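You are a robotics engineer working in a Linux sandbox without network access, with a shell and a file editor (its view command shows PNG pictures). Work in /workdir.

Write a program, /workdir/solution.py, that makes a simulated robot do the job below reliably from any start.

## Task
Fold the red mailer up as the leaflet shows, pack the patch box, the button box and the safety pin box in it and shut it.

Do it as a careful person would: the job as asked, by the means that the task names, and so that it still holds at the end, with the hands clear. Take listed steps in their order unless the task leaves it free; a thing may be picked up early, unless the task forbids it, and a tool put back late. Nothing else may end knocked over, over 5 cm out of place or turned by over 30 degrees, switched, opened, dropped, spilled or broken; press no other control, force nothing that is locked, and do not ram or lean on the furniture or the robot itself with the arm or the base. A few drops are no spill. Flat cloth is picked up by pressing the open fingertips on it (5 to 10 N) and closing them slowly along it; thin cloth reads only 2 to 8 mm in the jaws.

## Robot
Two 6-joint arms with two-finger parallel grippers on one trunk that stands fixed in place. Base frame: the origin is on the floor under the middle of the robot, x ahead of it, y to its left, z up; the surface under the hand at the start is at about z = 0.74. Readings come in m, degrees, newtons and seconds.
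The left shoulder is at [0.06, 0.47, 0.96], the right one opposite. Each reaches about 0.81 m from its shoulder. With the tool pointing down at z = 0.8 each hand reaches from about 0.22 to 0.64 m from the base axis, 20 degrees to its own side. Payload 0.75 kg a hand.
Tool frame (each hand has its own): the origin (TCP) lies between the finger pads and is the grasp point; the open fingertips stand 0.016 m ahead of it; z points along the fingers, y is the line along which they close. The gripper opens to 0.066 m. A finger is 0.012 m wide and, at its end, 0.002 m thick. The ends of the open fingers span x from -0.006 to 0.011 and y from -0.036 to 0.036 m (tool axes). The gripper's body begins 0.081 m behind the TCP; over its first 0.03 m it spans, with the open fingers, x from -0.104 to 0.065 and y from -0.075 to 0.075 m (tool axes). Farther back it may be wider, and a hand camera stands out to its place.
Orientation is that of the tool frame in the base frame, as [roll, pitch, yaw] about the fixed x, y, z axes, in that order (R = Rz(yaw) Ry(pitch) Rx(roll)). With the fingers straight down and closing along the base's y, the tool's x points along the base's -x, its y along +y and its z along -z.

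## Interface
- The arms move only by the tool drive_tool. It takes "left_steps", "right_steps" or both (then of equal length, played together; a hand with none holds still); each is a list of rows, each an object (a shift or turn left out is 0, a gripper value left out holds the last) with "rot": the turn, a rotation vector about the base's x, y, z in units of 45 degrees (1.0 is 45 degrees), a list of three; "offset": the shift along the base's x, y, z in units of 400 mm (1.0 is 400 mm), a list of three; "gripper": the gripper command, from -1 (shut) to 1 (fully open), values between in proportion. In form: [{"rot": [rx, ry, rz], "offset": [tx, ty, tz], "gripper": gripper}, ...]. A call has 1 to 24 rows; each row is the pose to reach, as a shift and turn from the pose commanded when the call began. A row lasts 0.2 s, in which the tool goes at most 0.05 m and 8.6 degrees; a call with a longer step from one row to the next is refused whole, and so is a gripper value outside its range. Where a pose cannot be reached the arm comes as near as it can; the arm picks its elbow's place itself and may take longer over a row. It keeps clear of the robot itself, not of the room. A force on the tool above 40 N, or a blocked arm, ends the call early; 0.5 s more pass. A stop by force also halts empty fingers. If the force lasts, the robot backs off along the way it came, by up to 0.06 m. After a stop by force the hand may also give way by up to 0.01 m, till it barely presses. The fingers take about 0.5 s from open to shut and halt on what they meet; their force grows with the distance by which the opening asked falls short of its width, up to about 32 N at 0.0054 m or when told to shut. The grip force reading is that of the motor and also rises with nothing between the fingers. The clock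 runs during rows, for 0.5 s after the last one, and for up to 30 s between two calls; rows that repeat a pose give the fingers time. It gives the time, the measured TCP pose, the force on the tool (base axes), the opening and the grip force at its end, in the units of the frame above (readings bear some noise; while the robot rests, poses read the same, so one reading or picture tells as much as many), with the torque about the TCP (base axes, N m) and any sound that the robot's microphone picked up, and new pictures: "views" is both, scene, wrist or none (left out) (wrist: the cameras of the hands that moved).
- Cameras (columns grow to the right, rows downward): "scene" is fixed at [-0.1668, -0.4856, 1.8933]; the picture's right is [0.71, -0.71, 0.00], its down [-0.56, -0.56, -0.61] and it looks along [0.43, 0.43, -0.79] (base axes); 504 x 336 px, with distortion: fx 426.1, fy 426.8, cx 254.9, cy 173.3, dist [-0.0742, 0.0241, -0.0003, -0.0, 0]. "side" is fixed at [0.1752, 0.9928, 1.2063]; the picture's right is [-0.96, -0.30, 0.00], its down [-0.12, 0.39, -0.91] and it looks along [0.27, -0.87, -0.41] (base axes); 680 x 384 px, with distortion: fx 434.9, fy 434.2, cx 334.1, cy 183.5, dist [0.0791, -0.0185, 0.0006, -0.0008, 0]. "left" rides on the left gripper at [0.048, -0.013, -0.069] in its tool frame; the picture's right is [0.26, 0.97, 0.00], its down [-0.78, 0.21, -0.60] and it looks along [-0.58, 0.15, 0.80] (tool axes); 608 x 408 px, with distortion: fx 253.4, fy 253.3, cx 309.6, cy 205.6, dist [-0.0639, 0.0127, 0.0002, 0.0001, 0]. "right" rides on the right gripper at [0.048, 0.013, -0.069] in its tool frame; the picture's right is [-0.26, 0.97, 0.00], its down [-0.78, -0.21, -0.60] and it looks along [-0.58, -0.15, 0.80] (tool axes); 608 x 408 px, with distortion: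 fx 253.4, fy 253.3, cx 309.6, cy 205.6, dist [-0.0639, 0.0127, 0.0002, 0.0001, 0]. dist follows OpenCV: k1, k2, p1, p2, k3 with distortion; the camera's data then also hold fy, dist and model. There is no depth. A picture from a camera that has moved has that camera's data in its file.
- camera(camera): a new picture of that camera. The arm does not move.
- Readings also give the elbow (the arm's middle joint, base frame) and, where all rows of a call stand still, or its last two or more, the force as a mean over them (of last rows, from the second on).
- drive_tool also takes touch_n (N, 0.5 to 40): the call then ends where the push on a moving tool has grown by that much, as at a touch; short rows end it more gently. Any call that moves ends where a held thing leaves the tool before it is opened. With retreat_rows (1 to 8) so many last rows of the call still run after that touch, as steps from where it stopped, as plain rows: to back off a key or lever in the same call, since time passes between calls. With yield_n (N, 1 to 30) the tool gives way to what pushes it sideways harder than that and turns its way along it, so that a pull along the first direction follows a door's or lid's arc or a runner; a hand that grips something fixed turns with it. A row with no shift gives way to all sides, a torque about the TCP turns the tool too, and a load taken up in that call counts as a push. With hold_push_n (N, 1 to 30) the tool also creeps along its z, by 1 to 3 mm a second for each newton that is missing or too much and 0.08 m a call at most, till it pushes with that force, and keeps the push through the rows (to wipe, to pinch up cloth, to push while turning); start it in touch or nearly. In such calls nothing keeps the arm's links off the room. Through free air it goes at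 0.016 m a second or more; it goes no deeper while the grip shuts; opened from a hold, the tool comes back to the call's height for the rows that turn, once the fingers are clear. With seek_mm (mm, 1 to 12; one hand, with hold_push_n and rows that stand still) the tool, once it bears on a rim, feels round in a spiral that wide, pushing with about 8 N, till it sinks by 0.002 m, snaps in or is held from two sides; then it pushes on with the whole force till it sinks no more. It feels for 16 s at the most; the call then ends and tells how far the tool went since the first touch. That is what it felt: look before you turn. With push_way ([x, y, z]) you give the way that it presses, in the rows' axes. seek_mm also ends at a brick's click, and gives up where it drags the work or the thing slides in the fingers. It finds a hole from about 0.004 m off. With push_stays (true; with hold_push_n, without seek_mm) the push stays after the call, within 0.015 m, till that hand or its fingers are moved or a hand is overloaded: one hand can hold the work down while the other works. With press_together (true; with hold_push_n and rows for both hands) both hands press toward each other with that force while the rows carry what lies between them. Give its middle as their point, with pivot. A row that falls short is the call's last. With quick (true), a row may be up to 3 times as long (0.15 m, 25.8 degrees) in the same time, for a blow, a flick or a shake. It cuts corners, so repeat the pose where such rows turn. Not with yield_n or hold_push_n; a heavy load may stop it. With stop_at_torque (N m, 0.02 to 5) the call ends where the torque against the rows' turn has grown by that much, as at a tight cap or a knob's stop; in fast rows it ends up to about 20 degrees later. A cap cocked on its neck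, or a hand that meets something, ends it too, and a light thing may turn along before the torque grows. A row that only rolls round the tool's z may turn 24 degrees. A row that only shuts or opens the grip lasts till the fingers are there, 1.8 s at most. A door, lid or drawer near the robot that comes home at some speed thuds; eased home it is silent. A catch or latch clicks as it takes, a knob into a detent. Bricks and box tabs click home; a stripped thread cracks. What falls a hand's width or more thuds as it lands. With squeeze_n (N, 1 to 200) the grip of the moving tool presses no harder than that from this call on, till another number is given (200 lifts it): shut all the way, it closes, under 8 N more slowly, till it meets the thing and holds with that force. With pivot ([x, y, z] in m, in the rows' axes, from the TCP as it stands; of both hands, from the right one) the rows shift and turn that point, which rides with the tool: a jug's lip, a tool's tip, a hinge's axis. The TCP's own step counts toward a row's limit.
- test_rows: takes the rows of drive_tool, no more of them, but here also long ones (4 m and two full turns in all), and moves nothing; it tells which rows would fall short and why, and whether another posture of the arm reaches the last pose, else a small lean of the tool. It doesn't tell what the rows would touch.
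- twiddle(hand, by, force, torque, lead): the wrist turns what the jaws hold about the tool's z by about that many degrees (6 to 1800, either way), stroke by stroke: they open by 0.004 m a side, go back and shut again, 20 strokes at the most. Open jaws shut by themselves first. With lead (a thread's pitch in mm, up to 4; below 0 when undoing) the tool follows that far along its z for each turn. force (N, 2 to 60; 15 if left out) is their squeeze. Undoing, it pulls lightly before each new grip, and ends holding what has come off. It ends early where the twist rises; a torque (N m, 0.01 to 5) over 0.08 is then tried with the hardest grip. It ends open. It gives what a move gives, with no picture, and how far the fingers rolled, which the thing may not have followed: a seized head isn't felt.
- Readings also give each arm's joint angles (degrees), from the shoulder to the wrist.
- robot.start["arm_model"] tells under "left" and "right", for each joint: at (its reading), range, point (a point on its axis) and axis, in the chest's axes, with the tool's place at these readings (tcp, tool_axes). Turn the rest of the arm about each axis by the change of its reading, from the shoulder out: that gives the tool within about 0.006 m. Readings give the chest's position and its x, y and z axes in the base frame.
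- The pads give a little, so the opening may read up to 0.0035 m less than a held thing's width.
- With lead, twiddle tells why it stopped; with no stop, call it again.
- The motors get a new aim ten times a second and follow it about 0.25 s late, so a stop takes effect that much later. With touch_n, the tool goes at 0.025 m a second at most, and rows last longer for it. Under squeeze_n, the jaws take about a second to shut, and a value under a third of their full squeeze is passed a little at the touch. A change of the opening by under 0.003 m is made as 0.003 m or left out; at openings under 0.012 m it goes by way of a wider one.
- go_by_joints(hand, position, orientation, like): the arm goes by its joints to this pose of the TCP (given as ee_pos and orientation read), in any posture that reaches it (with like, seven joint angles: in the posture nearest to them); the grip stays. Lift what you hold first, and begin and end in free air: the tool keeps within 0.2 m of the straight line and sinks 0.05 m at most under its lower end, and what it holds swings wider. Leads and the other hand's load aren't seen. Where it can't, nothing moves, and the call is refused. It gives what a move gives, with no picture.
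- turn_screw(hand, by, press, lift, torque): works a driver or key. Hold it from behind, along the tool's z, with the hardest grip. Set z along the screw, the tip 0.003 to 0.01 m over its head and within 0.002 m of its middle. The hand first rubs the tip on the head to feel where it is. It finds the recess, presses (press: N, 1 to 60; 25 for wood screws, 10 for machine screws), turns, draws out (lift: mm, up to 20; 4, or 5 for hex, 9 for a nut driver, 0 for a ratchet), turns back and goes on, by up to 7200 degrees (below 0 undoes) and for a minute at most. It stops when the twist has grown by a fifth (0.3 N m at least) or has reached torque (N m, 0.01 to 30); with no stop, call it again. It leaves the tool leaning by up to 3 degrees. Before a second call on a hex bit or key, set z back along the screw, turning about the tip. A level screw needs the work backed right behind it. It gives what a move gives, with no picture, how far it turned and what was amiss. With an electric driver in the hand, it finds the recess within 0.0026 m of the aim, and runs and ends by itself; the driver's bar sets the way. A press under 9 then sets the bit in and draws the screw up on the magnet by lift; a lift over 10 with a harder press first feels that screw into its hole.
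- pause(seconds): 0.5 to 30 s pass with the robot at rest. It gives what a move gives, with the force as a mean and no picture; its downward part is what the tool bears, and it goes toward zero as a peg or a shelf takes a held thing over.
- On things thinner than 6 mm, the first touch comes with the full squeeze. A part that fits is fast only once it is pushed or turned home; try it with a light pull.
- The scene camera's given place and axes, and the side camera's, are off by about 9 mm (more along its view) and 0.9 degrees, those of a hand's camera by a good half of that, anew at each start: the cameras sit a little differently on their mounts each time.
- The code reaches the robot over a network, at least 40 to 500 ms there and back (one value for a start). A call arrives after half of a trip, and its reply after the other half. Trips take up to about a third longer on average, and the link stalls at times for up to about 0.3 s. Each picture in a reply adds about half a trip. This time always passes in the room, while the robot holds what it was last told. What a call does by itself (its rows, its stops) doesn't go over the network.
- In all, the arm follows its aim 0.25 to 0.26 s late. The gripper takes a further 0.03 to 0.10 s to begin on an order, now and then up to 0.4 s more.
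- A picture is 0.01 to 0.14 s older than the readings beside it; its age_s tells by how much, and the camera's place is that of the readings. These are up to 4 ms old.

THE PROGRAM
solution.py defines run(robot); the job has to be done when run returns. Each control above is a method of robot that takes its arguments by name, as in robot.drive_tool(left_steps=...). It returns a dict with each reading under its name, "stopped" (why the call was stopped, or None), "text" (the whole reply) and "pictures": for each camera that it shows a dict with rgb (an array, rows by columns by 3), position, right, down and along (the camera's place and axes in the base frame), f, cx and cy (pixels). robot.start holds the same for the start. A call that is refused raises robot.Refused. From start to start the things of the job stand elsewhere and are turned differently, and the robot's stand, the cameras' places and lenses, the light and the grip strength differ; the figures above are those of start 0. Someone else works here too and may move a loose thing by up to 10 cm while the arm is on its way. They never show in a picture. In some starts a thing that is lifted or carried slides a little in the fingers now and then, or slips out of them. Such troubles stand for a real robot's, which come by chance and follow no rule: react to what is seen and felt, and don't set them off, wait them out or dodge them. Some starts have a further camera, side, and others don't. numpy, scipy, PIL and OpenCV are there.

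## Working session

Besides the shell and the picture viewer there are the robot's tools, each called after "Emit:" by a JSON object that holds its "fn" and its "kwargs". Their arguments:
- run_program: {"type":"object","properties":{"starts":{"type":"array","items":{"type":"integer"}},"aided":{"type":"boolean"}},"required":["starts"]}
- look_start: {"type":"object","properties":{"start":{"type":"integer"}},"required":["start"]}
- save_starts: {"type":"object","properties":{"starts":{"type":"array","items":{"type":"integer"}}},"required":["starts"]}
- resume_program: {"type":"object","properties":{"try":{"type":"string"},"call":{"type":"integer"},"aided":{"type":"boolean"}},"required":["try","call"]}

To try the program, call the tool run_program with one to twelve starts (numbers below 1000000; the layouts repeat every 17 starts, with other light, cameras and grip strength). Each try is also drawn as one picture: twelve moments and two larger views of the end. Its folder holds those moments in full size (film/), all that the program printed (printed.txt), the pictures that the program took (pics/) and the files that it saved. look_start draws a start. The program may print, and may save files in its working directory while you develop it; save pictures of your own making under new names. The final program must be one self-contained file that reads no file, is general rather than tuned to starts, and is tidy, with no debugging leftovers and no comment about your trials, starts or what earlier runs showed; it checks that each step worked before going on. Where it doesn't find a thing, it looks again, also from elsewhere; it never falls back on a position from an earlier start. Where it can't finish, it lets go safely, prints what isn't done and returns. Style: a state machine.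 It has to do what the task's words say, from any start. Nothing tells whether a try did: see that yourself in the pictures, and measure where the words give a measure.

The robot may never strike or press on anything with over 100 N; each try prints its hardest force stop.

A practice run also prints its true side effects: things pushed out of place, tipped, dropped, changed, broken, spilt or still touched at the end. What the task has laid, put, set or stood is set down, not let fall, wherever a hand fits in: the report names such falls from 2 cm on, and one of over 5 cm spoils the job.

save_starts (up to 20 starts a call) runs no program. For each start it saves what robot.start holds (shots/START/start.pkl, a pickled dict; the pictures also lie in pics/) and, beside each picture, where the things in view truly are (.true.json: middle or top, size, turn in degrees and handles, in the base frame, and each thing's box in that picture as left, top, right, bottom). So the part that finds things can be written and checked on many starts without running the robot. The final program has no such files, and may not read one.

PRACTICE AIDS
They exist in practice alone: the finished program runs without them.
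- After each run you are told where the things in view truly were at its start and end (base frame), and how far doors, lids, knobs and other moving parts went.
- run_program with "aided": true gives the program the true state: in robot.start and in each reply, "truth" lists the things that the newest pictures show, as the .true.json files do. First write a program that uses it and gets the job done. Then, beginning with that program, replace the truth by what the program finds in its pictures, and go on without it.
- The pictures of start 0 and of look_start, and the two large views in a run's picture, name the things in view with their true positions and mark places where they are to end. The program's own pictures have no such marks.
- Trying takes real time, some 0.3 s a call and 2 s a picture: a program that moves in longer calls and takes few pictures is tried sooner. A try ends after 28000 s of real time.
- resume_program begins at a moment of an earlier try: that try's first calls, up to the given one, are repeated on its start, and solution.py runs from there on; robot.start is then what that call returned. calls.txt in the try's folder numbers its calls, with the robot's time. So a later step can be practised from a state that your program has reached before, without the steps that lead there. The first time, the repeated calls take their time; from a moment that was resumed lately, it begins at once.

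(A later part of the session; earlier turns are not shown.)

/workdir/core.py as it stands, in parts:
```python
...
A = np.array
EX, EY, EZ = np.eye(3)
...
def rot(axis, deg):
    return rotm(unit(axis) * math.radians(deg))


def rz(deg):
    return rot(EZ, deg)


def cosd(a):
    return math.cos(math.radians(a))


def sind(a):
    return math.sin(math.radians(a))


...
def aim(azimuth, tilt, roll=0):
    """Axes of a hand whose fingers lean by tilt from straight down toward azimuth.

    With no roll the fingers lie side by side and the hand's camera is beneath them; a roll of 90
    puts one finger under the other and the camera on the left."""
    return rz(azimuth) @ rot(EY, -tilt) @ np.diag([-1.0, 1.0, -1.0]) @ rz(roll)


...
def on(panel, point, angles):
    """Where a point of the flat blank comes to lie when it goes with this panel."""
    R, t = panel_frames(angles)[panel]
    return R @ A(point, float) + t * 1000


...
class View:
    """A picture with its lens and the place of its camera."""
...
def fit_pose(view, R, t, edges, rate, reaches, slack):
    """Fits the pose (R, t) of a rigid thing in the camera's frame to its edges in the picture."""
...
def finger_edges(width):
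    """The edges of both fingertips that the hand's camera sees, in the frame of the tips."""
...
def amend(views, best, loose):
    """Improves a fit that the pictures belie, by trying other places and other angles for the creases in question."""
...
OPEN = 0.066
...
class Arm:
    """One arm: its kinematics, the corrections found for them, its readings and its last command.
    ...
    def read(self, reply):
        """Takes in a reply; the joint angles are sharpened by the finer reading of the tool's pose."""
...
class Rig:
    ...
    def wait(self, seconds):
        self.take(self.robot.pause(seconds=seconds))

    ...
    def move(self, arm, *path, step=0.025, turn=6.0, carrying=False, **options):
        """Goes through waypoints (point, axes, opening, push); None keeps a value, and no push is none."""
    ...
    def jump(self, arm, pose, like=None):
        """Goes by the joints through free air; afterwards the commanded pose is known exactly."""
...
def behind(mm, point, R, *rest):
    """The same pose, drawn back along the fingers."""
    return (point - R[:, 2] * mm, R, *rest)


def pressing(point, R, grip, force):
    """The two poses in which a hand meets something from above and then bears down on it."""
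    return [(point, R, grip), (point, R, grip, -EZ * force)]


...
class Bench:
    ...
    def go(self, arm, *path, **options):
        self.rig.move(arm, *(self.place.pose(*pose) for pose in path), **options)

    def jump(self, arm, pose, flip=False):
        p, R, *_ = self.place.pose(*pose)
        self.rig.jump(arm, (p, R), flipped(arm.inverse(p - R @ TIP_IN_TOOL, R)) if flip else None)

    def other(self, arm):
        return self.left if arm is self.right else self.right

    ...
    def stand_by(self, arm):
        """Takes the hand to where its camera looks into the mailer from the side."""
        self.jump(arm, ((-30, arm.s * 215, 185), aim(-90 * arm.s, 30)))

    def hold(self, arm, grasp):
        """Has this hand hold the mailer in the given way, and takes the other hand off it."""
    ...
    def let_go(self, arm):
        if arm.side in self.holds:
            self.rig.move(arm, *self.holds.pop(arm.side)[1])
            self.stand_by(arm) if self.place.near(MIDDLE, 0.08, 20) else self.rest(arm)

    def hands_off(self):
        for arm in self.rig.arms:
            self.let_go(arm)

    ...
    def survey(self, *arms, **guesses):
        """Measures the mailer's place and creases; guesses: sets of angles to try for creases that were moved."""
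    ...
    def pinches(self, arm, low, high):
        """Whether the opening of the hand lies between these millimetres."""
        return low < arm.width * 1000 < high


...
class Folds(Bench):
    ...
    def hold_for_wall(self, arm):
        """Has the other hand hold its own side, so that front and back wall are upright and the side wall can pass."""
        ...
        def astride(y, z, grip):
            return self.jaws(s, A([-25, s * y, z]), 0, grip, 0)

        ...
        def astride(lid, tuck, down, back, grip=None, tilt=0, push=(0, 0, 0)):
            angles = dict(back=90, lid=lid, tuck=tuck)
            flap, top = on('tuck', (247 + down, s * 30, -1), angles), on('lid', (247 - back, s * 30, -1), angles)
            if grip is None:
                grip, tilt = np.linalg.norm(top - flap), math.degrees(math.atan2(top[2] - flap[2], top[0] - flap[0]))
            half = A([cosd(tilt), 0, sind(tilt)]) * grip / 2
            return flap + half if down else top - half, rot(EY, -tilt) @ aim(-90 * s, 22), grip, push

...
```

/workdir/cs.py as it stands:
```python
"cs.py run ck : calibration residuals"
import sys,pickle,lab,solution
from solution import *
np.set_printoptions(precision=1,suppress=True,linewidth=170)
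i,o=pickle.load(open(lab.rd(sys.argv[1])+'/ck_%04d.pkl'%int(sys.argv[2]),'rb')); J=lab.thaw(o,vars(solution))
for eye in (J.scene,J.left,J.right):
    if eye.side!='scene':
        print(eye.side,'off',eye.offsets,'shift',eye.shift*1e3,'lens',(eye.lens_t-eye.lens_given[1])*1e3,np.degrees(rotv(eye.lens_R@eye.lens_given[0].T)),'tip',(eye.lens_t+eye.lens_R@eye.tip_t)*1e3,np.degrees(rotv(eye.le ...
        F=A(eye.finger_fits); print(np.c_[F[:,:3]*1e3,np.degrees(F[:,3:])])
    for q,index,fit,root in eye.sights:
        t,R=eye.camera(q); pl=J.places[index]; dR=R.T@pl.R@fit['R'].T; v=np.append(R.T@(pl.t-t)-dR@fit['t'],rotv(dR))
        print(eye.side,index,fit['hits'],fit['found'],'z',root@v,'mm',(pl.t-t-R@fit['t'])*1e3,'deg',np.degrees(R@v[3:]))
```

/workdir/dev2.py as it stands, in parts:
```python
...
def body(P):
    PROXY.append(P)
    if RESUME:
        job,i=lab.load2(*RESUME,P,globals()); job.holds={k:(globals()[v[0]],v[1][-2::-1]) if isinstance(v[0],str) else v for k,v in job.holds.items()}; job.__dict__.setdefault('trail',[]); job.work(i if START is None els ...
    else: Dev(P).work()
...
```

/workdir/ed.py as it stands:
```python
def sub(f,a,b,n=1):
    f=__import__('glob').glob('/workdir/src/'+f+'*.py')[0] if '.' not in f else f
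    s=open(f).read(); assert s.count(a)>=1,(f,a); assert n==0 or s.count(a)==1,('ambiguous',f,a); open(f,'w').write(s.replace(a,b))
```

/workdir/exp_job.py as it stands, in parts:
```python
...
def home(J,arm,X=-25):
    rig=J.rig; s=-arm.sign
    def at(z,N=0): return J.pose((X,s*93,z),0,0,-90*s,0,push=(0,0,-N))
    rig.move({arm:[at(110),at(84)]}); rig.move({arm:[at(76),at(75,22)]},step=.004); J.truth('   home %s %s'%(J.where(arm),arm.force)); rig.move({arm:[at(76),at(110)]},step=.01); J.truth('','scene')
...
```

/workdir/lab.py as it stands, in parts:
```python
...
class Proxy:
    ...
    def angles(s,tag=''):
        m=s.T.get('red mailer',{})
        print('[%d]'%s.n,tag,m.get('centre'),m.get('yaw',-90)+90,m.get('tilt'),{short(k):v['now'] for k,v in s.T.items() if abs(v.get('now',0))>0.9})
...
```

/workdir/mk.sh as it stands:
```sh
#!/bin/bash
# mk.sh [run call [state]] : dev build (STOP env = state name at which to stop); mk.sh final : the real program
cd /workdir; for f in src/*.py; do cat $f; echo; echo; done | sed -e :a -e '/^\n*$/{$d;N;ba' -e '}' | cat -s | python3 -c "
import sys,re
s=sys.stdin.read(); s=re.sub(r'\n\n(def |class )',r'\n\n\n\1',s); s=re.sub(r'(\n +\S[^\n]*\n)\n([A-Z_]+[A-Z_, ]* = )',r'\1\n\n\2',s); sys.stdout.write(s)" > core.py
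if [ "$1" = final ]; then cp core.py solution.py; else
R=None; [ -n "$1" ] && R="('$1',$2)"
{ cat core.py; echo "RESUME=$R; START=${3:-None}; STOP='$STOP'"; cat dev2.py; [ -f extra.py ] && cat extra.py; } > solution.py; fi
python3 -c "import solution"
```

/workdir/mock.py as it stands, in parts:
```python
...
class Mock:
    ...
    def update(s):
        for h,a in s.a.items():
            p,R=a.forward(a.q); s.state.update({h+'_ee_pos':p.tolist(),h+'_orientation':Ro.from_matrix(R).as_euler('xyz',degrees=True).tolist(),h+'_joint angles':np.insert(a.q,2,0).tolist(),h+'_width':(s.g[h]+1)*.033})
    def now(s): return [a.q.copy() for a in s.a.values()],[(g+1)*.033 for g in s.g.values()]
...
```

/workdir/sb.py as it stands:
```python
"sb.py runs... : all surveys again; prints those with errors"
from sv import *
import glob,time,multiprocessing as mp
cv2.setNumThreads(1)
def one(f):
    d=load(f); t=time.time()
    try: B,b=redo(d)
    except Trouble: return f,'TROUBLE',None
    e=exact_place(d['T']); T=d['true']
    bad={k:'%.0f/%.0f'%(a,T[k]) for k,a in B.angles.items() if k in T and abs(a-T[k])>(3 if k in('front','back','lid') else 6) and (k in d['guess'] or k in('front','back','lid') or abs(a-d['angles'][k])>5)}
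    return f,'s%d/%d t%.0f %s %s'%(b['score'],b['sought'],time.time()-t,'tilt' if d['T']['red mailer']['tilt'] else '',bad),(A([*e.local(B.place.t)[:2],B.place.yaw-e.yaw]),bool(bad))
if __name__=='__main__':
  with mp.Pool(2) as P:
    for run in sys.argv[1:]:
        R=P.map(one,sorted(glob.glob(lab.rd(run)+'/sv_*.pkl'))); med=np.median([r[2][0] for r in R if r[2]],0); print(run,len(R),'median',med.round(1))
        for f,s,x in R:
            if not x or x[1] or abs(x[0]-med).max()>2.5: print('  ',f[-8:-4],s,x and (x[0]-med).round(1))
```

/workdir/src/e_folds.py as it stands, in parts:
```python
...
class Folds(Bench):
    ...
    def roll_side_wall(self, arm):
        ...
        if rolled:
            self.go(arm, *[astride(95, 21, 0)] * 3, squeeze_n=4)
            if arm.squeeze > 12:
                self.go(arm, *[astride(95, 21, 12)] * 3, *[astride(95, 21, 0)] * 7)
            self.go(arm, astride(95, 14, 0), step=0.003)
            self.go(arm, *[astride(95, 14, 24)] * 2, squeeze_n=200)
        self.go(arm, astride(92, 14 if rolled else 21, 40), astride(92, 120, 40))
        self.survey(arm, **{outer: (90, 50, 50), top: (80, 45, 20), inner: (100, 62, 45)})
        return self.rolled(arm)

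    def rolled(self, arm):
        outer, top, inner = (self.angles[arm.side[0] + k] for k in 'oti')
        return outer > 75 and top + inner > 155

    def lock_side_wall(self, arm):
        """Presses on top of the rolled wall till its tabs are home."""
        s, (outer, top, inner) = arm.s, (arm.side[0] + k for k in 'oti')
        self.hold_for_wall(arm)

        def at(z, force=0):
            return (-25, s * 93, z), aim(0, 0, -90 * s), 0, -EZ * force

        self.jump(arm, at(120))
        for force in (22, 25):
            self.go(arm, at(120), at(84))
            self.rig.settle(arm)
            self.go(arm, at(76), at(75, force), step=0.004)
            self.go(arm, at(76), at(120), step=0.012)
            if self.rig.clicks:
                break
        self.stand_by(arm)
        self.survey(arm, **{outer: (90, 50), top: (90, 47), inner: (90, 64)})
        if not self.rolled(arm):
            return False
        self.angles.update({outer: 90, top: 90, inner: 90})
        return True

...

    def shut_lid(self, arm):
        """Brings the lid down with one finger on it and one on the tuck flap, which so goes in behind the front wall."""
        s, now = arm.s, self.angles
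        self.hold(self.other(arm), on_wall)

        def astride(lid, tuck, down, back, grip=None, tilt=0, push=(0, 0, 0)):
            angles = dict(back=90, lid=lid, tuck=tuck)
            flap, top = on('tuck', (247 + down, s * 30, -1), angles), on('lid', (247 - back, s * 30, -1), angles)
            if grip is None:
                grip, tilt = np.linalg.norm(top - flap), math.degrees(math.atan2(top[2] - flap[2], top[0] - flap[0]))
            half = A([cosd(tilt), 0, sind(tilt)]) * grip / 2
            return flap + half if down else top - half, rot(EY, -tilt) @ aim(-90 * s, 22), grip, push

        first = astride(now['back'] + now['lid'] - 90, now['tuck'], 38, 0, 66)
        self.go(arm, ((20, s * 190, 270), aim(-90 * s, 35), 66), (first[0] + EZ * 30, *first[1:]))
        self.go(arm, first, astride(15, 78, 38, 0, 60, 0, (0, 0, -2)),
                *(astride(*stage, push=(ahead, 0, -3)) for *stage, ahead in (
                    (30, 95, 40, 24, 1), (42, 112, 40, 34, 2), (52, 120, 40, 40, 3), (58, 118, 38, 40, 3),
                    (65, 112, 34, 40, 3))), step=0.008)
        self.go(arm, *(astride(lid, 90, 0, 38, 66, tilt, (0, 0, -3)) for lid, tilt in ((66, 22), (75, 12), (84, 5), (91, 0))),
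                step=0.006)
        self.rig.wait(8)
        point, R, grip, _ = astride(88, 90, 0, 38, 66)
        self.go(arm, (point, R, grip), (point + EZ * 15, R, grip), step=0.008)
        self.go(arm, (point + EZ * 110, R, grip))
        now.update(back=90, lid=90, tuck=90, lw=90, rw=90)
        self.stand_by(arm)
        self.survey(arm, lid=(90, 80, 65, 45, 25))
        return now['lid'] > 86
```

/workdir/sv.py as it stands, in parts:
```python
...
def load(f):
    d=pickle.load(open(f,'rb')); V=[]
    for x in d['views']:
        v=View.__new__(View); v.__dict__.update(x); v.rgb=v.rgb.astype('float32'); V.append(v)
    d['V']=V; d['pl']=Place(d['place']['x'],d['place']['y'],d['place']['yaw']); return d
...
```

```bash
cd /workdir; cat > tf.py <<'E'
"finger fits on all start pictures"
import pickle,glob
from core import *
np.set_printoptions(precision=1,suppress=True,linewidth=170)
for s in sorted(int(d.split('/')[1]) for d in glob.glob('shots/*')):
    S=pickle.load(open(f'shots/{s}/start.pkl','rb')); o=[]
    for side in ('left','right'):
        a=Arm(side,S); t0=a.tip_t.copy(); v=View(S['pictures'][side])
        fits=[fit_pose(v,a.tip_R,a.tip_t+A([x,0,d]),lambda e:finger_edges(a.width),finger_on_light,(40,25,12,6,3),(.005,.01)) for x,d in itertools.product((0,-.006,.006),(0,-.009,.009))]
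        F=[f for f in fits if f]; b=max(F,key=lambda f:f['hits']); good=[f['t'] for f in F if f['hits']>60]
        o.append('%s first %s best %d n%d spread %.1f d%s'%(side[0],fits[0] and fits[0]['hits'],b['hits'],len(good),np.ptp(good,axis=0).max()*1e3 if good else -1,(b['t']-t0)*1e3))
    print(s,*o)
E
python3 tf.py
```

```text
0 l first 68 best 68 n9 spread 0.0 d[-5.1  0.4  1.8] r first 64 best 64 n9 spread 0.1 d[-0.2  3.2 -0.7]
1 l first 68 best 68 n9 spread 0.1 d[ 1.2 -1.9 -4.5] r first 68 best 68 n9 spread 0.1 d[ 0.1 -4.2 -4.1]
2 l first 67 best 68 n9 spread 0.1 d[ 1.7  1.8 -2.9] r first 68 best 68 n9 spread 0.1 d[-4.9 -6.3  7.8]
3 l first 68 best 68 n9 spread 0.1 d[-1.2 -2.   5. ] r first 67 best 67 n9 spread 0.0 d[-2.  -5.7 -9.8]
4 l first 67 best 67 n9 spread 0.1 d[ 3.   2.4 -5.7] r first 67 best 67 n9 spread 0.1 d[-1.1  0.4  6.9]
5 l first 67 best 67 n9 spread 0.1 d[ 4.7 -3.6  2.1] r first 68 best 68 n9 spread 0.1 d[-1.8 -3.9 12.5]
6 l first 68 best 68 n9 spread 0.1 d[ 1.8  3.3 -1.9] r first 68 best 68 n9 spread 0.1 d[-1.3  2.2  2.9]
7 l first 68 best 68 n9 spread 0.0 d[ -2.1  -1.4 -11.7] r first 68 best 68 n9 spread 0.1 d[ 0.6  1.1 -3.7]
8 l first 68 best 68 n9 spread 0.1 d[-0.7  3.2 -0.6] r first 67 best 68 n9 spread 0.1 d[0.6 6.9 2.7]
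9 l first 68 best 68 n9 spread 0.1 d[3.2 2.  3.7] r first 64 best 64 n9 spread 0.1 d[ -4.2  -2.2 -10.5]
10 l first 68 best 68 n9 spread 0.0 d[-4.5 -3.1 -6.5] r first 68 best 68 n9 spread 0.0 d[ 6.2  0.1 -5. ]
11 l first 68 best 68 n9 spread 0.0 d[-7.1 -2.2 -3.3] r first 65 best 65 n9 spread 0.1 d[ 0.5  1.3 -6.1]
12 l first 68 best 68 n9 spread 0.0 d[ 0.9 -2.2 -7.2] r first 65 best 65 n9 spread 0.0 d[-0.5 -0.1 -6.7]
13 l first 68 best 68 n9 spread 0.1 d[ 0.7 -1.1 -9.8] r first 68 best 68 n9 spread 0.1 d[-2.5 -5.5 -8.1]
14 l first 68 best 68 n9 spread 0.1 d[ 2.4 -3.4  7.1] r first 58 best 58 n0 spread -1.0 d[  1.3   2.6 -11.1]
15 l first 68 best 68 n9 spread 0.1 d[3.9 1.5 6.7] r first 68 best 68 n9 spread 0.1 d[0.7 2.1 7.3]
16 l first 68 best 68 n9 spread 0.1 d[-3.3  1.7  2.2] r first 66 best 66 n9 spread 0.0 d[ 3.1  1.3 -3.9]
17 l first 68 best 68 n9 spread 0.1 d[-3.8  1.   9.9] r first 68 best 68 n9 spread 0.1 d[-3.   1.   1.4]
18 l first 68 best 68 n9 spread 0.1 d[-4.3  1.8  5.1] r first 68 best 68 n8 spread 0.1 d[ 3.1  6.1 11.7]
19 l first 68 best 68 n9 spread 0.1 d[ 2.8 -3.1  5.6] r first 68 best 68 n9 spread 0.1 d[ 1.3 -0.2  4. ]
20 l first 68 best 68 n9 spread 0.1 d[-0.4 -4.5  8.7] r first 65 best 65 n9 spread 0.0 d[-1.1 -3.9 -6.7]
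21 l first 68 best 68 n9 spread 0.1 d[3.8 1.6 8.5] r first 66 best 67 n9 spread 0.1 d[-1.9  5.2 -4.2]
22 l first 67 best 67 n9 spread 0.0 d[-2.4 -2.2 -3. ] r first 68 best 68 n9 spread 0.1 d[-0.7  0.9  6.5]
23 l first 68 best 68 n9 spread 0.1 d[-0.1  4.7  6.7] r first 68 best 68 n9 spread 0.1 d[-6.3 -1.1 -2.2]
24 l first 67 best 68 n9 spread 0.0 d[-2.2  1.1 -4.1] r first 65 best 65 n9 spread 0.1 d[-1.7 -0.   0.3]
25 l first 68 best 68 n9 spread 0.1 d[-2.4  2.3  0.1] r first 67 best 67 n9 spread 0.1 d[-3.8 -3.7  0.7]
26 l first 68 best 68 n9 spread 0.1 d[ 3.9 -6.3  8.3] r first 68 best 68 n9 spread 0.1 d[ 0.5 -0.6  2.6]
27 l first 68 best 68 n8 spread 0.1 d[ 6.4 -3.  11.6] r first 68 best 68 n9 spread 0.1 d[4.2 6.1 2.1]
28 l first 66 best 66 n9 spread 0.0 d[-2.7 -2.1 -8.6] r first 67 best 67 n9 spread 0.0 d[ 5.6  2.  -8.7]
29 l first 67 best 68 n9 spread 0.1 d[ 1.5 -0.4 -7.1] r first 67 best 67 n9 spread 0.1 d[ 5.4  0.1 -1.8]
30 l first 68 best 68 n9 spread 0.0 d[-2.8 -3.7 -6.1] r first 68 best 68 n9 spread 0.0 d[-0.3  1.2 -6.7]
31 l first 68 best 68 n9 spread 0.1 d[ 2.2  1.5 -0.8] r first 63 best 63 n8 spread 0.0 d[3.8 0.7 5.2]
32 l first 68 best 68 n9 spread 0.1 d[-0.7  1.9  7.6] r first 68 best 68 n9 spread 0.1 d[ 0.5 -3.8  1.2]
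33 l first 68 best 68 n9 spread 0.1 d[-0.9 -5.8  8. ] r first 68 best 68 n9 spread 0.1 d[0.4 0.8 9.1]
34 l first 67 best 68 n9 spread 0.1 d[ 1.7  5.5 -4.7] r first 68 best 68 n9 spread 0.1 d[ 1.  -5.7  6.3]
35 l first 68 best 68 n9 spread 0.1 d[ 3.1 -1.   5.5] r first 68 best 68 n9 spread 0.1 d[-2.2  1.2  6.6]
36 l first 68 best 68 n8 spread 0.1 d[-5.9 -1.6 12.4] r first 68 best 68 n9 spread 0.1 d[-6.2  0.1 -5.5]
```

```bash
cd /workdir; python3 - <<'E'
from ed import sub
sub('d_','''def on_wall(s, angles):''','''def round_front(s, angles):
    """A hold that pinches the front wall of the finished tray from above, clear of the lid and its flaps."""
    R = rot(EY, 90) @ aim(0, 90, -90 * s)
    way = [((x, s * y, z), R, 30) for x, y, z in ((-85, 150, 150), (-66, 35, 110), (-59, 35, 85), (-59, 35, 54))]
    return way, [((-59, s * 35, 54), R, 0)] * 2 + pressing((-59, s * 35, 54), R, 0, 14)


def on_wall(s, angles):''')
sub('d_','''        self.jump(arm, ((-30, arm.s * 215, 185), aim(-90 * arm.s, 30)))
''','''        self.jump(arm, ((-30, arm.s * 215, 185), aim(-90 * arm.s, 30)))
        if arm.grip < OPEN:
            self.rig.move(arm, (None, None, OPEN))
''')
# seating the tabs
sub('e_','''        s, (outer, top, inner) = arm.s, (arm.side[0] + k for k in 'oti')
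        if self.rolled(arm):
            return True
        self.hold_for_wall(arm)

        def sweep(a, curl, tilt):''','''        s, (outer, top, inner) = arm.s, (arm.side[0] + k for k in 'oti')
        self.hold_for_wall(arm)

        def sweep(a, curl, tilt):''')
sub('e_','''        lean, curl = self.angles[outer], self.angles[top] + self.angles[inner]
        if curl < 40:
            stages = (lean - 8, curl, 58), (70, 25, 52), (86, 50, 40), (90, 70, 27), (90, 92, 17)
        else:
            stages = (lean - 5, curl - 20, 58), (70, curl - 5, 37), (90, min(curl, 99), 17)
        self.jump(arm, behind(40, *sweep(*stages[0])))
        self.go(arm, behind(40, *sweep(*stages[0])))
        self.go(arm, *(sweep(*stage) for stage in (*stages, (90, 120, 14), (90, 145, 9), (90, 160, 3))), step=0.008)
        self.go(arm, astride(92, 18, 14), astride(95, 21, 0), astride(95, 21, 0))
        rolled = self.pinches(arm, 6, 12)
        if rolled:
            self.go(arm, *[astride(95, 21, 0)] * 3, squeeze_n=4)
            if arm.squeeze > 12:
                self.go(arm, *[astride(95, 21, 12)] * 3, *[astride(95, 21, 0)] * 7)
            self.go(arm, astride(95, 14, 0), step=0.003)
            self.go(arm, *[astride(95, 14, 24)] * 2, squeeze_n=200)
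        self.go(arm, astride(92, 14 if rolled else 21, 40), astride(92, 120, 40))
''','''        lean, curl = self.angles[outer], self.angles[top] + self.angles[inner]
        if self.rolled(arm):
            self.jump(arm, astride(92, 120, 40))
            self.go(arm, astride(92, 120, 40), astride(92, 21, 40))
        else:
            if curl < 40:
                stages = (lean - 8, curl, 58), (70, 25, 52), (86, 50, 40), (90, 70, 27), (90, 92, 17)
            else:
                stages = (lean - 5, curl - 20, 58), (70, curl - 5, 37), (90, min(curl, 99), 17)
            self.jump(arm, behind(40, *sweep(*stages[0])))
            self.go(arm, behind(40, *sweep(*stages[0])))
            self.go(arm, *(sweep(*stage) for stage in (*stages, (90, 120, 14), (90, 145, 9), (90, 160, 3))), step=0.008)
            self.go(arm, astride(92, 18, 14))
        for squeeze in (5, 8, 11):
            self.go(arm, *[astride(95, 21, 0)] * 3, squeeze_n=200)
            if not self.pinches(arm, 6, 12):
                break
            self.go(arm, *[astride(95, 21, 0)] * 3, squeeze_n=squeeze)
            if arm.squeeze > squeeze + 7:
                self.go(arm, *[astride(95, 21, 12)] * 3, *[astride(95, 21, 0)] * 7)
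            self.go(arm, (*astride(95, 14, 0), -EZ * (squeeze - 5)), step=0.003)
            if arm.clicks:
                break
            self.go(arm, *[astride(95, 14, 13)] * 2, astride(95, 21, 13))
        self.go(arm, *[astride(95, 16, 24)] * 2, astride(92, 16, 40), astride(92, 120, 40), squeeze_n=200)
''')
sub('e_','''        self.rig.clicks = 0
        self.hands_off()''','''        self.hands_off()''')
sub('e_','''            if self.rig.clicks:
                break
        self.stand_by(arm)
        self.survey(arm, **{outer: (90, 50), top: (90, 47), inner: (90, 64)})
        if not self.rolled(arm):
            return False''','''            if arm.clicks:
                break
        self.stand_by(arm)
        self.survey(arm, **{outer: (90, 50), top: (90, 47), inner: (90, 64)})
        if not (self.rolled(arm) and arm.clicks):
            arm.clicks = 0
            return False''')
sub('c_','''        self.arms = (self.left, self.right)
        self.clicks = 0

    def take(self, reply):
        for arm in self.arms:
            arm.read(reply)
        self.clicks += sum(line.count('click') for line in reply['text'].split('\\n') if 'heard' in line)
        return reply
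''','''        self.arms = (self.left, self.right)

    def take(self, reply):
        for arm in self.arms:
            arm.read(reply)
        return reply
''')
sub('c_','''            if not reply['stopped'] and 'short by' not in reply['text']:''','''            arm.clicks += sum(line.count('click') for line in reply['text'].split('\\n') if 'heard' in line)
            if not reply['stopped'] and 'short by' not in reply['text']:''')
sub('c_','''        self.sights, self.finger_fits = [], []
''','''        self.sights, self.finger_fits, self.clicks = [], [], 0
''')
# lid work
sub('e_','''        s, now = arm.s, self.angles
        self.hold(self.other(arm), on_wall)

        def at(tuck, grip=0, out=0):''','''        s, now = arm.s, self.angles
        if now['tuck'] > 45:
            return True
        self.hold(self.other(arm), round_front)

        def at(tuck, grip=0, out=0):''')
sub('e_','''        self.hold(self.other(arm), on_wall)
        R, lid = rz(-15 * s) @ aim(-90 * s, 90, -90 * s), now['lid']
''','''        if now[wing] > 80:
            return True
        self.hold(self.other(arm), round_front)
        self.stand_by(arm)
        self.survey(arm)
        R, lid, give = rz(-15 * s) @ aim(-90 * s, 90, -90 * s), now['lid'], np.interp(now[wing], (10, 60), (1, 0.2))
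''')
sub('e_',"lid=lid + forward), point, R, grip)","lid=lid + give * forward), point, R, grip)")
sub('e_',"        return now[wing] > 84\n","        return now[wing] > 80\n")
E
grep -n "clicks" src/*.py dry*.py mock.py; cat dryf.py dry1.py; cat mock.py | head -80
```

```text
src/c_arm.py:57:        self.sights, self.finger_fits, self.clicks = [], [], 0
src/c_arm.py:293:            arm.clicks += sum(line.count('click') for line in reply['text'].split('\n') if 'heard' in line)
src/e_folds.py:346:            if arm.clicks:
src/e_folds.py:371:            if arm.clicks:
src/e_folds.py:375:        if not (self.rolled(arm) and arm.clicks):
src/e_folds.py:376:            arm.clicks = 0
dry.py:34:        mock.Mock.tag=name; self.rig.clicks=9; ok=super().attempt(state)
"dryf.py run ck [state] [stop] : mock from a checkpoint"
import sys,dry,lab,mock,core,glob,pickle
from core import *
run,n=sys.argv[1],int(sys.argv[2]); G=dict(vars(core),Dev=dry.Dry); d=lab.rd(run); s=int(d.split('start')[1])
i,o=pickle.load(open(d+'/ck_%04d.pkl'%n,'rb')); J=lab.thaw(o,G); J.holds={k:(G[v[0]],v[1][-2::-1]) if isinstance(v[0],str) else v for k,v in J.holds.items()}
J.rig.robot=lab.Proxy(mock.Mock(s,J.rig)); mock.Mock.job=J
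if len(sys.argv)>4:
    att=J.attempt
    def attempt(name,*a):
        if name.name==sys.argv[4]: sys.exit()
        return att(name,*a)
    J.attempt=attempt
J.work(int(sys.argv[3]) if len(sys.argv)>3 else i)
"dry1.py start x y yaw : mock from the drag to the shift"
import sys,dry,mock
from core import *
a=sys.argv; J=dry.make(int(a[1]),Place(*map(float,a[2:5]))); J.take_sights((0,0)); J.station=J.station_given; att=J.attempt
def attempt(name,*a):
    if 'ear' in name.name: sys.exit()
    return att(name,*a)
J.attempt=attempt; J.work(5)
"kinematic stand-in for offline path checks (no physics, no pictures); prints tight spots per call"
import pickle, numpy as np, core, lib0, chk, cv2
from scipy.spatial.transform import Rotation as Ro
class Mock:
    class Refused(Exception): pass
    job=None; quiet=False; shots=[]; low=[]; tag=''
    def __init__(s,start=0,rig=None):
        s.start=pickle.load(open(f'/workdir/shots/{start}/start.pkl','rb')); s.start['truth']=list(lib0.truth(start).values())
        s.a={h:core.Arm(h,s.start) for h in ('left','right')}; s.state={k:v for k,v in s.start.items() if k not in('arm_model',)}; s.g={'left':1,'right':1}; s.time=0; s.said=None
        if rig:
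            for a in rig.arms: s.a[a.side].command=a.command; s.a[a.side].q=a.q.copy(); s.g[a.side]=a.grip/.033-1
            s.update()
    def update(s):
        for h,a in s.a.items():
            p,R=a.forward(a.q); s.state.update({h+'_ee_pos':p.tolist(),h+'_orientation':Ro.from_matrix(R).as_euler('xyz',degrees=True).tolist(),h+'_joint angles':np.insert(a.q,2,0).tolist(),h+'_width':(s.g[h]+1)*.033})
    def now(s): return [a.q.copy() for a in s.a.values()],[(g+1)*.033 for g in s.g.values()]
    def check(s,trace,tag):
        j=Mock.job
        if j is None or Mock.quiet or j.place is None: return
        for qs,ws in trace[::3] if 'right' in Mock.tag else []:
            P=np.vstack(list(chk.cloud(j.rig.arms[1],qs[1],ws[1]).values())); Mock.low.append((Mock.tag,P[P[:,2]<.77]))
        worst={}
        for qs,ws in trace[::-1][::4]:
            for k,v in chk.state(j.rig.arms,qs,ws,j.place,j.angles).items(): worst[k]=min(v,worst.get(k,1e9))
        mv=[h for i,h in enumerate('LR') if np.ptp([t[0][i] for t in trace],axis=0).max()>.5]
        out=[f'{k}={v:.0f}' for k,v in worst.items() if (k[0] in mv or k=='hands' or ':R.' in k) and (v<((8 if tag=='jump' else -1) if '.f' in k else 8) if ':' in k else v<(25 if k=='hands' else 12))]
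        for i,h in enumerate('LR'):
            Q=np.array([t[0][i] for t in trace])
            if np.ptp(Q,axis=0).max()>.5:
                if Q[:,1].max()>64: out.append(f'{h}.q2={Q[:,1].max():.0f}')
                if abs(Q[:,4]).min()<15: out.append(f'{h}.q6={abs(Q[:,4]).min():.0f}')
                if abs(Q[:,5]).max()>160: out.append(f'{h}.q7={abs(Q[:,5]).max():.0f}')
                if abs(Q[:,3]).max()>120: out.append(f'{h}.q5={abs(Q[:,3]).max():.0f}')
        if out and out!=s.said: print('      ~',tag,' '.join(out))
        s.said=out
    def snap(s):
        j=Mock.job; Mock.shots.append(chk.draw(j.rig.arms,*s.now(),j.place,j.angles)); S=Mock.shots+[Mock.shots[0]*0]*(len(Mock.shots)%1); cv2.imwrite('/workdir/v/a.png',np.vstack(S))
    def drive_tool(s,**kw):
        c0={h:a.command for h,a in s.a.items()}; trace=[s.now()]; n=len(kw.get('left_steps') or kw.get('right_steps')); s.time+=n*.2+.8
        for i in range(n):
            for h,a in s.a.items():
                if not kw.get(h+'_steps'): continue
                p0,R0=c0[h]; row=kw[h+'_steps'][i]
                a.command=(p0+np.array(row['offset'])*.4,core.rotm(np.array(row['rot'])*np.pi/4)@R0); q=a.inverse(*a.command,a.q); s.g[h]=row['gripper']
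                if q is None or np.any(q<a.limits[:,0]) or np.any(q>a.limits[:,1]): print('MOCK: out of reach',h,q); continue
                if abs(q-a.q).max()>25: print('MOCK: jump',h,a.q,q)
                G=a.loads(q); q=q+core.SAG_PER_LOAD*G; pl=core.PLAY+core.PLAY_PER_LOAD*abs(G); a.q=np.clip(a.q,q-pl,q+pl)
            trace.append(s.now())
        s.check(trace,'drive'); s.update(); return dict(s.state)
    def go_by_joints(s,hand,position,orientation,like=None):
        a=s.a[hand]; a.command=(np.array(position),Ro.from_euler('xyz',orientation,degrees=True).as_matrix()); q=a.inverse(*a.command,np.delete(np.array(like),2)); q0=a.q; trace=[]; s.time+=3
        G=a.loads(q); q=q+core.SAG_PER_LOAD*G; pl=core.PLAY+core.PLAY_PER_LOAD*abs(G); q=np.clip(q0,q-pl,q+pl)
        for t in np.linspace(0,1,31): a.q=q0+(q-q0)*t; trace.append(s.now())
        s.check(trace,'jump'); s.update(); return dict(s.state)
    def camera(s,camera): return dict(s.state)
    def pause(s,seconds): return dict(s.state)
```

```bash
cd /workdir; python3 - <<'E'
from ed import sub
sub('e_','''        self.survey(arm, **{outer: (90, 50), top: (90, 47), inner: (90, 64)})
        if not (self.rolled(arm) and arm.clicks):
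            arm.clicks = 0
            return False
        self.angles.update({outer: 90, top: 90, inner: 90})
        return True
''','''        self.survey(arm)
        if arm.clicks:
            self.angles.update({arm.side[0] + k: 90 for k in 'oti'})
        return arm.clicks > 0
''')
sub('e_','''        """Presses on top of the rolled wall till its tabs are home."""
        s, (outer, top, inner) = arm.s, (arm.side[0] + k for k in 'oti')
        self.hold_for_wall(arm)
''','''        """Presses on top of the rolled wall; its tabs must have been heard to click home."""
        s = arm.s
        self.hold_for_wall(arm)
''')
sub('e_','''        return self.rolled(arm)

    def rolled(self, arm):
        outer, top, inner = (self.angles[arm.side[0] + k] for k in 'oti')
        return outer > 75 and top + inner > 155''','''        return self.rolled(arm)

    def rolled(self, arm):
        outer, top, inner = (self.angles[arm.side[0] + k] for k in 'oti')
        return arm.clicks > 0 or outer > 75 and top + inner > 155''')
s=open('src/e_folds.py').read(); i=s.index('    def shut_lid')
s=s[:i]+'''    def shut_lid(self, arm):
        """Brings the lid down with one finger on it and one on the tuck flap, which so goes in behind the front wall."""
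        s, now, other = arm.s, self.angles, self.other(arm)
        self.hands_off()
        self.survey(arm, other)
        self.hold(other, on_wall)

        def astride(lid, tuck, down, back, grip=None, tilt=0, push=(0, 0, 0)):
            angles = dict(back=90, lid=lid, tuck=tuck)
            flap, top = on('tuck', (247 + down, s * 20, -1), angles), on('lid', (247 - back, s * 20, -1), angles)
            if grip is None:
                grip, tilt = np.linalg.norm(top - flap), math.degrees(math.atan2(top[2] - flap[2], top[0] - flap[0]))
            half = A([cosd(tilt), 0, sind(tilt)]) * grip / 2
            return flap + half if down else top - half, rot(EY, -tilt) @ aim(-90 * s, 22), grip, push

        lean = now['back'] + now['lid'] - 90
        path = [astride(lid, 90, 0, 38, 66, tilt, -EZ * 3) for lid, tilt in ((66, 22), (75, 12), (84, 5), (91, 0))
                if lid > min(lean - 5, 80)]
        if lean < 60:
            path[:0] = [astride(max(lid, min(lean, 54)), tuck, down, back, push=(ahead, 0, -3))
                        for lid, tuck, down, back, ahead in ((30, 95, 40, 24, 1), (42, 112, 40, 34, 2),
                                                             (52, 120, 40, 40, 3), (58, 118, 38, 40, 3),
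                                                             (65, 112, 34, 40, 3))]
            path[:0] = [astride(lean, now['tuck'], 38, 0, 66)] + [astride(15, 78, 38, 0, 60, 0, -EZ * 2)] * int(lean < 12)
        self.go(arm, ((20, s * 190, 270), aim(-90 * s, 35), 66), (path[0][0] + EZ * 30, *path[0][1:3]))
        self.go(arm, *path, step=0.007)
        self.rig.wait(8)
        point, R, grip, _ = astride(88, 90, 0, 38, 66)
        self.go(arm, (point, R, grip), (point + EZ * 15, R, grip), step=0.008)
        self.go(arm, (point + EZ * 110, R, grip))
        now.update(back=90, lid=90, tuck=90, lw=90, rw=90)
        self.stand_by(arm)
        self.survey(arm, lid=(90, 80, 65, 55, 35), tuck=(90, 95, 110, 55, 65))
        return now['lid'] > 86
'''
open('src/e_folds.py','w').write(s)
sub('dry.py',"self.rig.clicks=9; ","[setattr(a,'clicks',2) for a in self.rig.arms if 'lock the '+a.side in name]; ")
sub('dryf.py',"J.rig.robot=lab","[a.__dict__.setdefault('clicks',2*(J.angles[a.side[0]+'i']>80)) for a in J.rig.arms]; J.rig.robot=lab")
sub('dev2.py',"job.__dict__.setdefault('trail',[]);","[a.__dict__.setdefault('clicks',2*(job.angles[a.side[0]+'i']>80)) for a in job.rig.arms];")
E
./mk.sh; export OMP_NUM_THREADS=1 OPENBLAS_NUM_THREADS=1; (python3 dryf.py 61.16 685 > v/d1.txt 2>&1 &) ; python3 dryf.py 61.7 406 19 'raise the left wall'; sleep 20; cat v/d1.txt
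```

```text
roll the right wall
      ~ drive R.d405:rw=8
      ~ drive R.d405:lid=8 R.d405:rw=8
      ~ drive R.d405:lid=7 R.d405:rw=7
      ~ drive R.d405:lid=7 R.d405:rw=7
      ~ drive R.d405:lid=7 R.d405:rw=7
lock the right wall
fold the tuck flap
fold the right wing
      ~ drive R.rail:rw=0
fold the left wing
      ~ drive L.f+:R.cam=-4 L.f-:R.cam=-9 L.rail:R.rail=-4 L.rail:R.motor=2 L.rail:R.cam=-9 L.motor:R.rail=-2 L.motor:R.motor=-0 L.motor:R.cam=-8 L.cam:R.f+=-9 L.cam:R.rail=-9 L.cam:R.cam=-9
      ~ drive L.f+:R.cam=-4 L.f-:R.cam=-9 L.rail:R.rail=-4 L.rail:R.motor=2 L.rail:R.cam=-9 L.motor:R.rail=2 L.motor:R.motor=-0 L.cam:R.f+=-9 L.cam:R.f-=-4 L.cam:R.rail=-9 L.cam:R.cam=-9
      ~ drive L.f+:R.cam=-4 L.f-:R.cam=-9 L.rail:R.rail=-4 L.rail:R.motor=-2 L.rail:R.cam=-9 L.motor:R.rail=2 L.motor:R.motor=-0 L.cam:R.f+=-9 L.cam:R.f-=-4 L.cam:R.rail=-9 L.cam:R.motor=-9 L.cam:R.cam=-9
      ~ drive L.rail:lw=0
shut the lid
      ~ drive L.rail:tuck=1 L.rail:lw=0
      ~ drive L.rail:lw=0
```

```bash
cd /workdir; python3 - <<'E'
from ed import sub
sub('e_','''        self.hold(self.other(arm), round_front)
        self.stand_by(arm)
        self.survey(arm)
        R, lid''','''        self.let_go(arm)
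        self.hold(self.other(arm), round_front)
        self.survey(arm)
        R, lid''')
E
./mk.sh; export OMP_NUM_THREADS=1 OPENBLAS_NUM_THREADS=1; python3 dryf.py 61.16 685
```

```text
fold the tuck flap
fold the right wing
      ~ drive R.rail:rw=0
fold the left wing
      ~ drive L.rail:lw=0
shut the lid
      ~ drive L.rail:tuck=1 L.rail:lw=0
      ~ drive L.rail:lw=0
```

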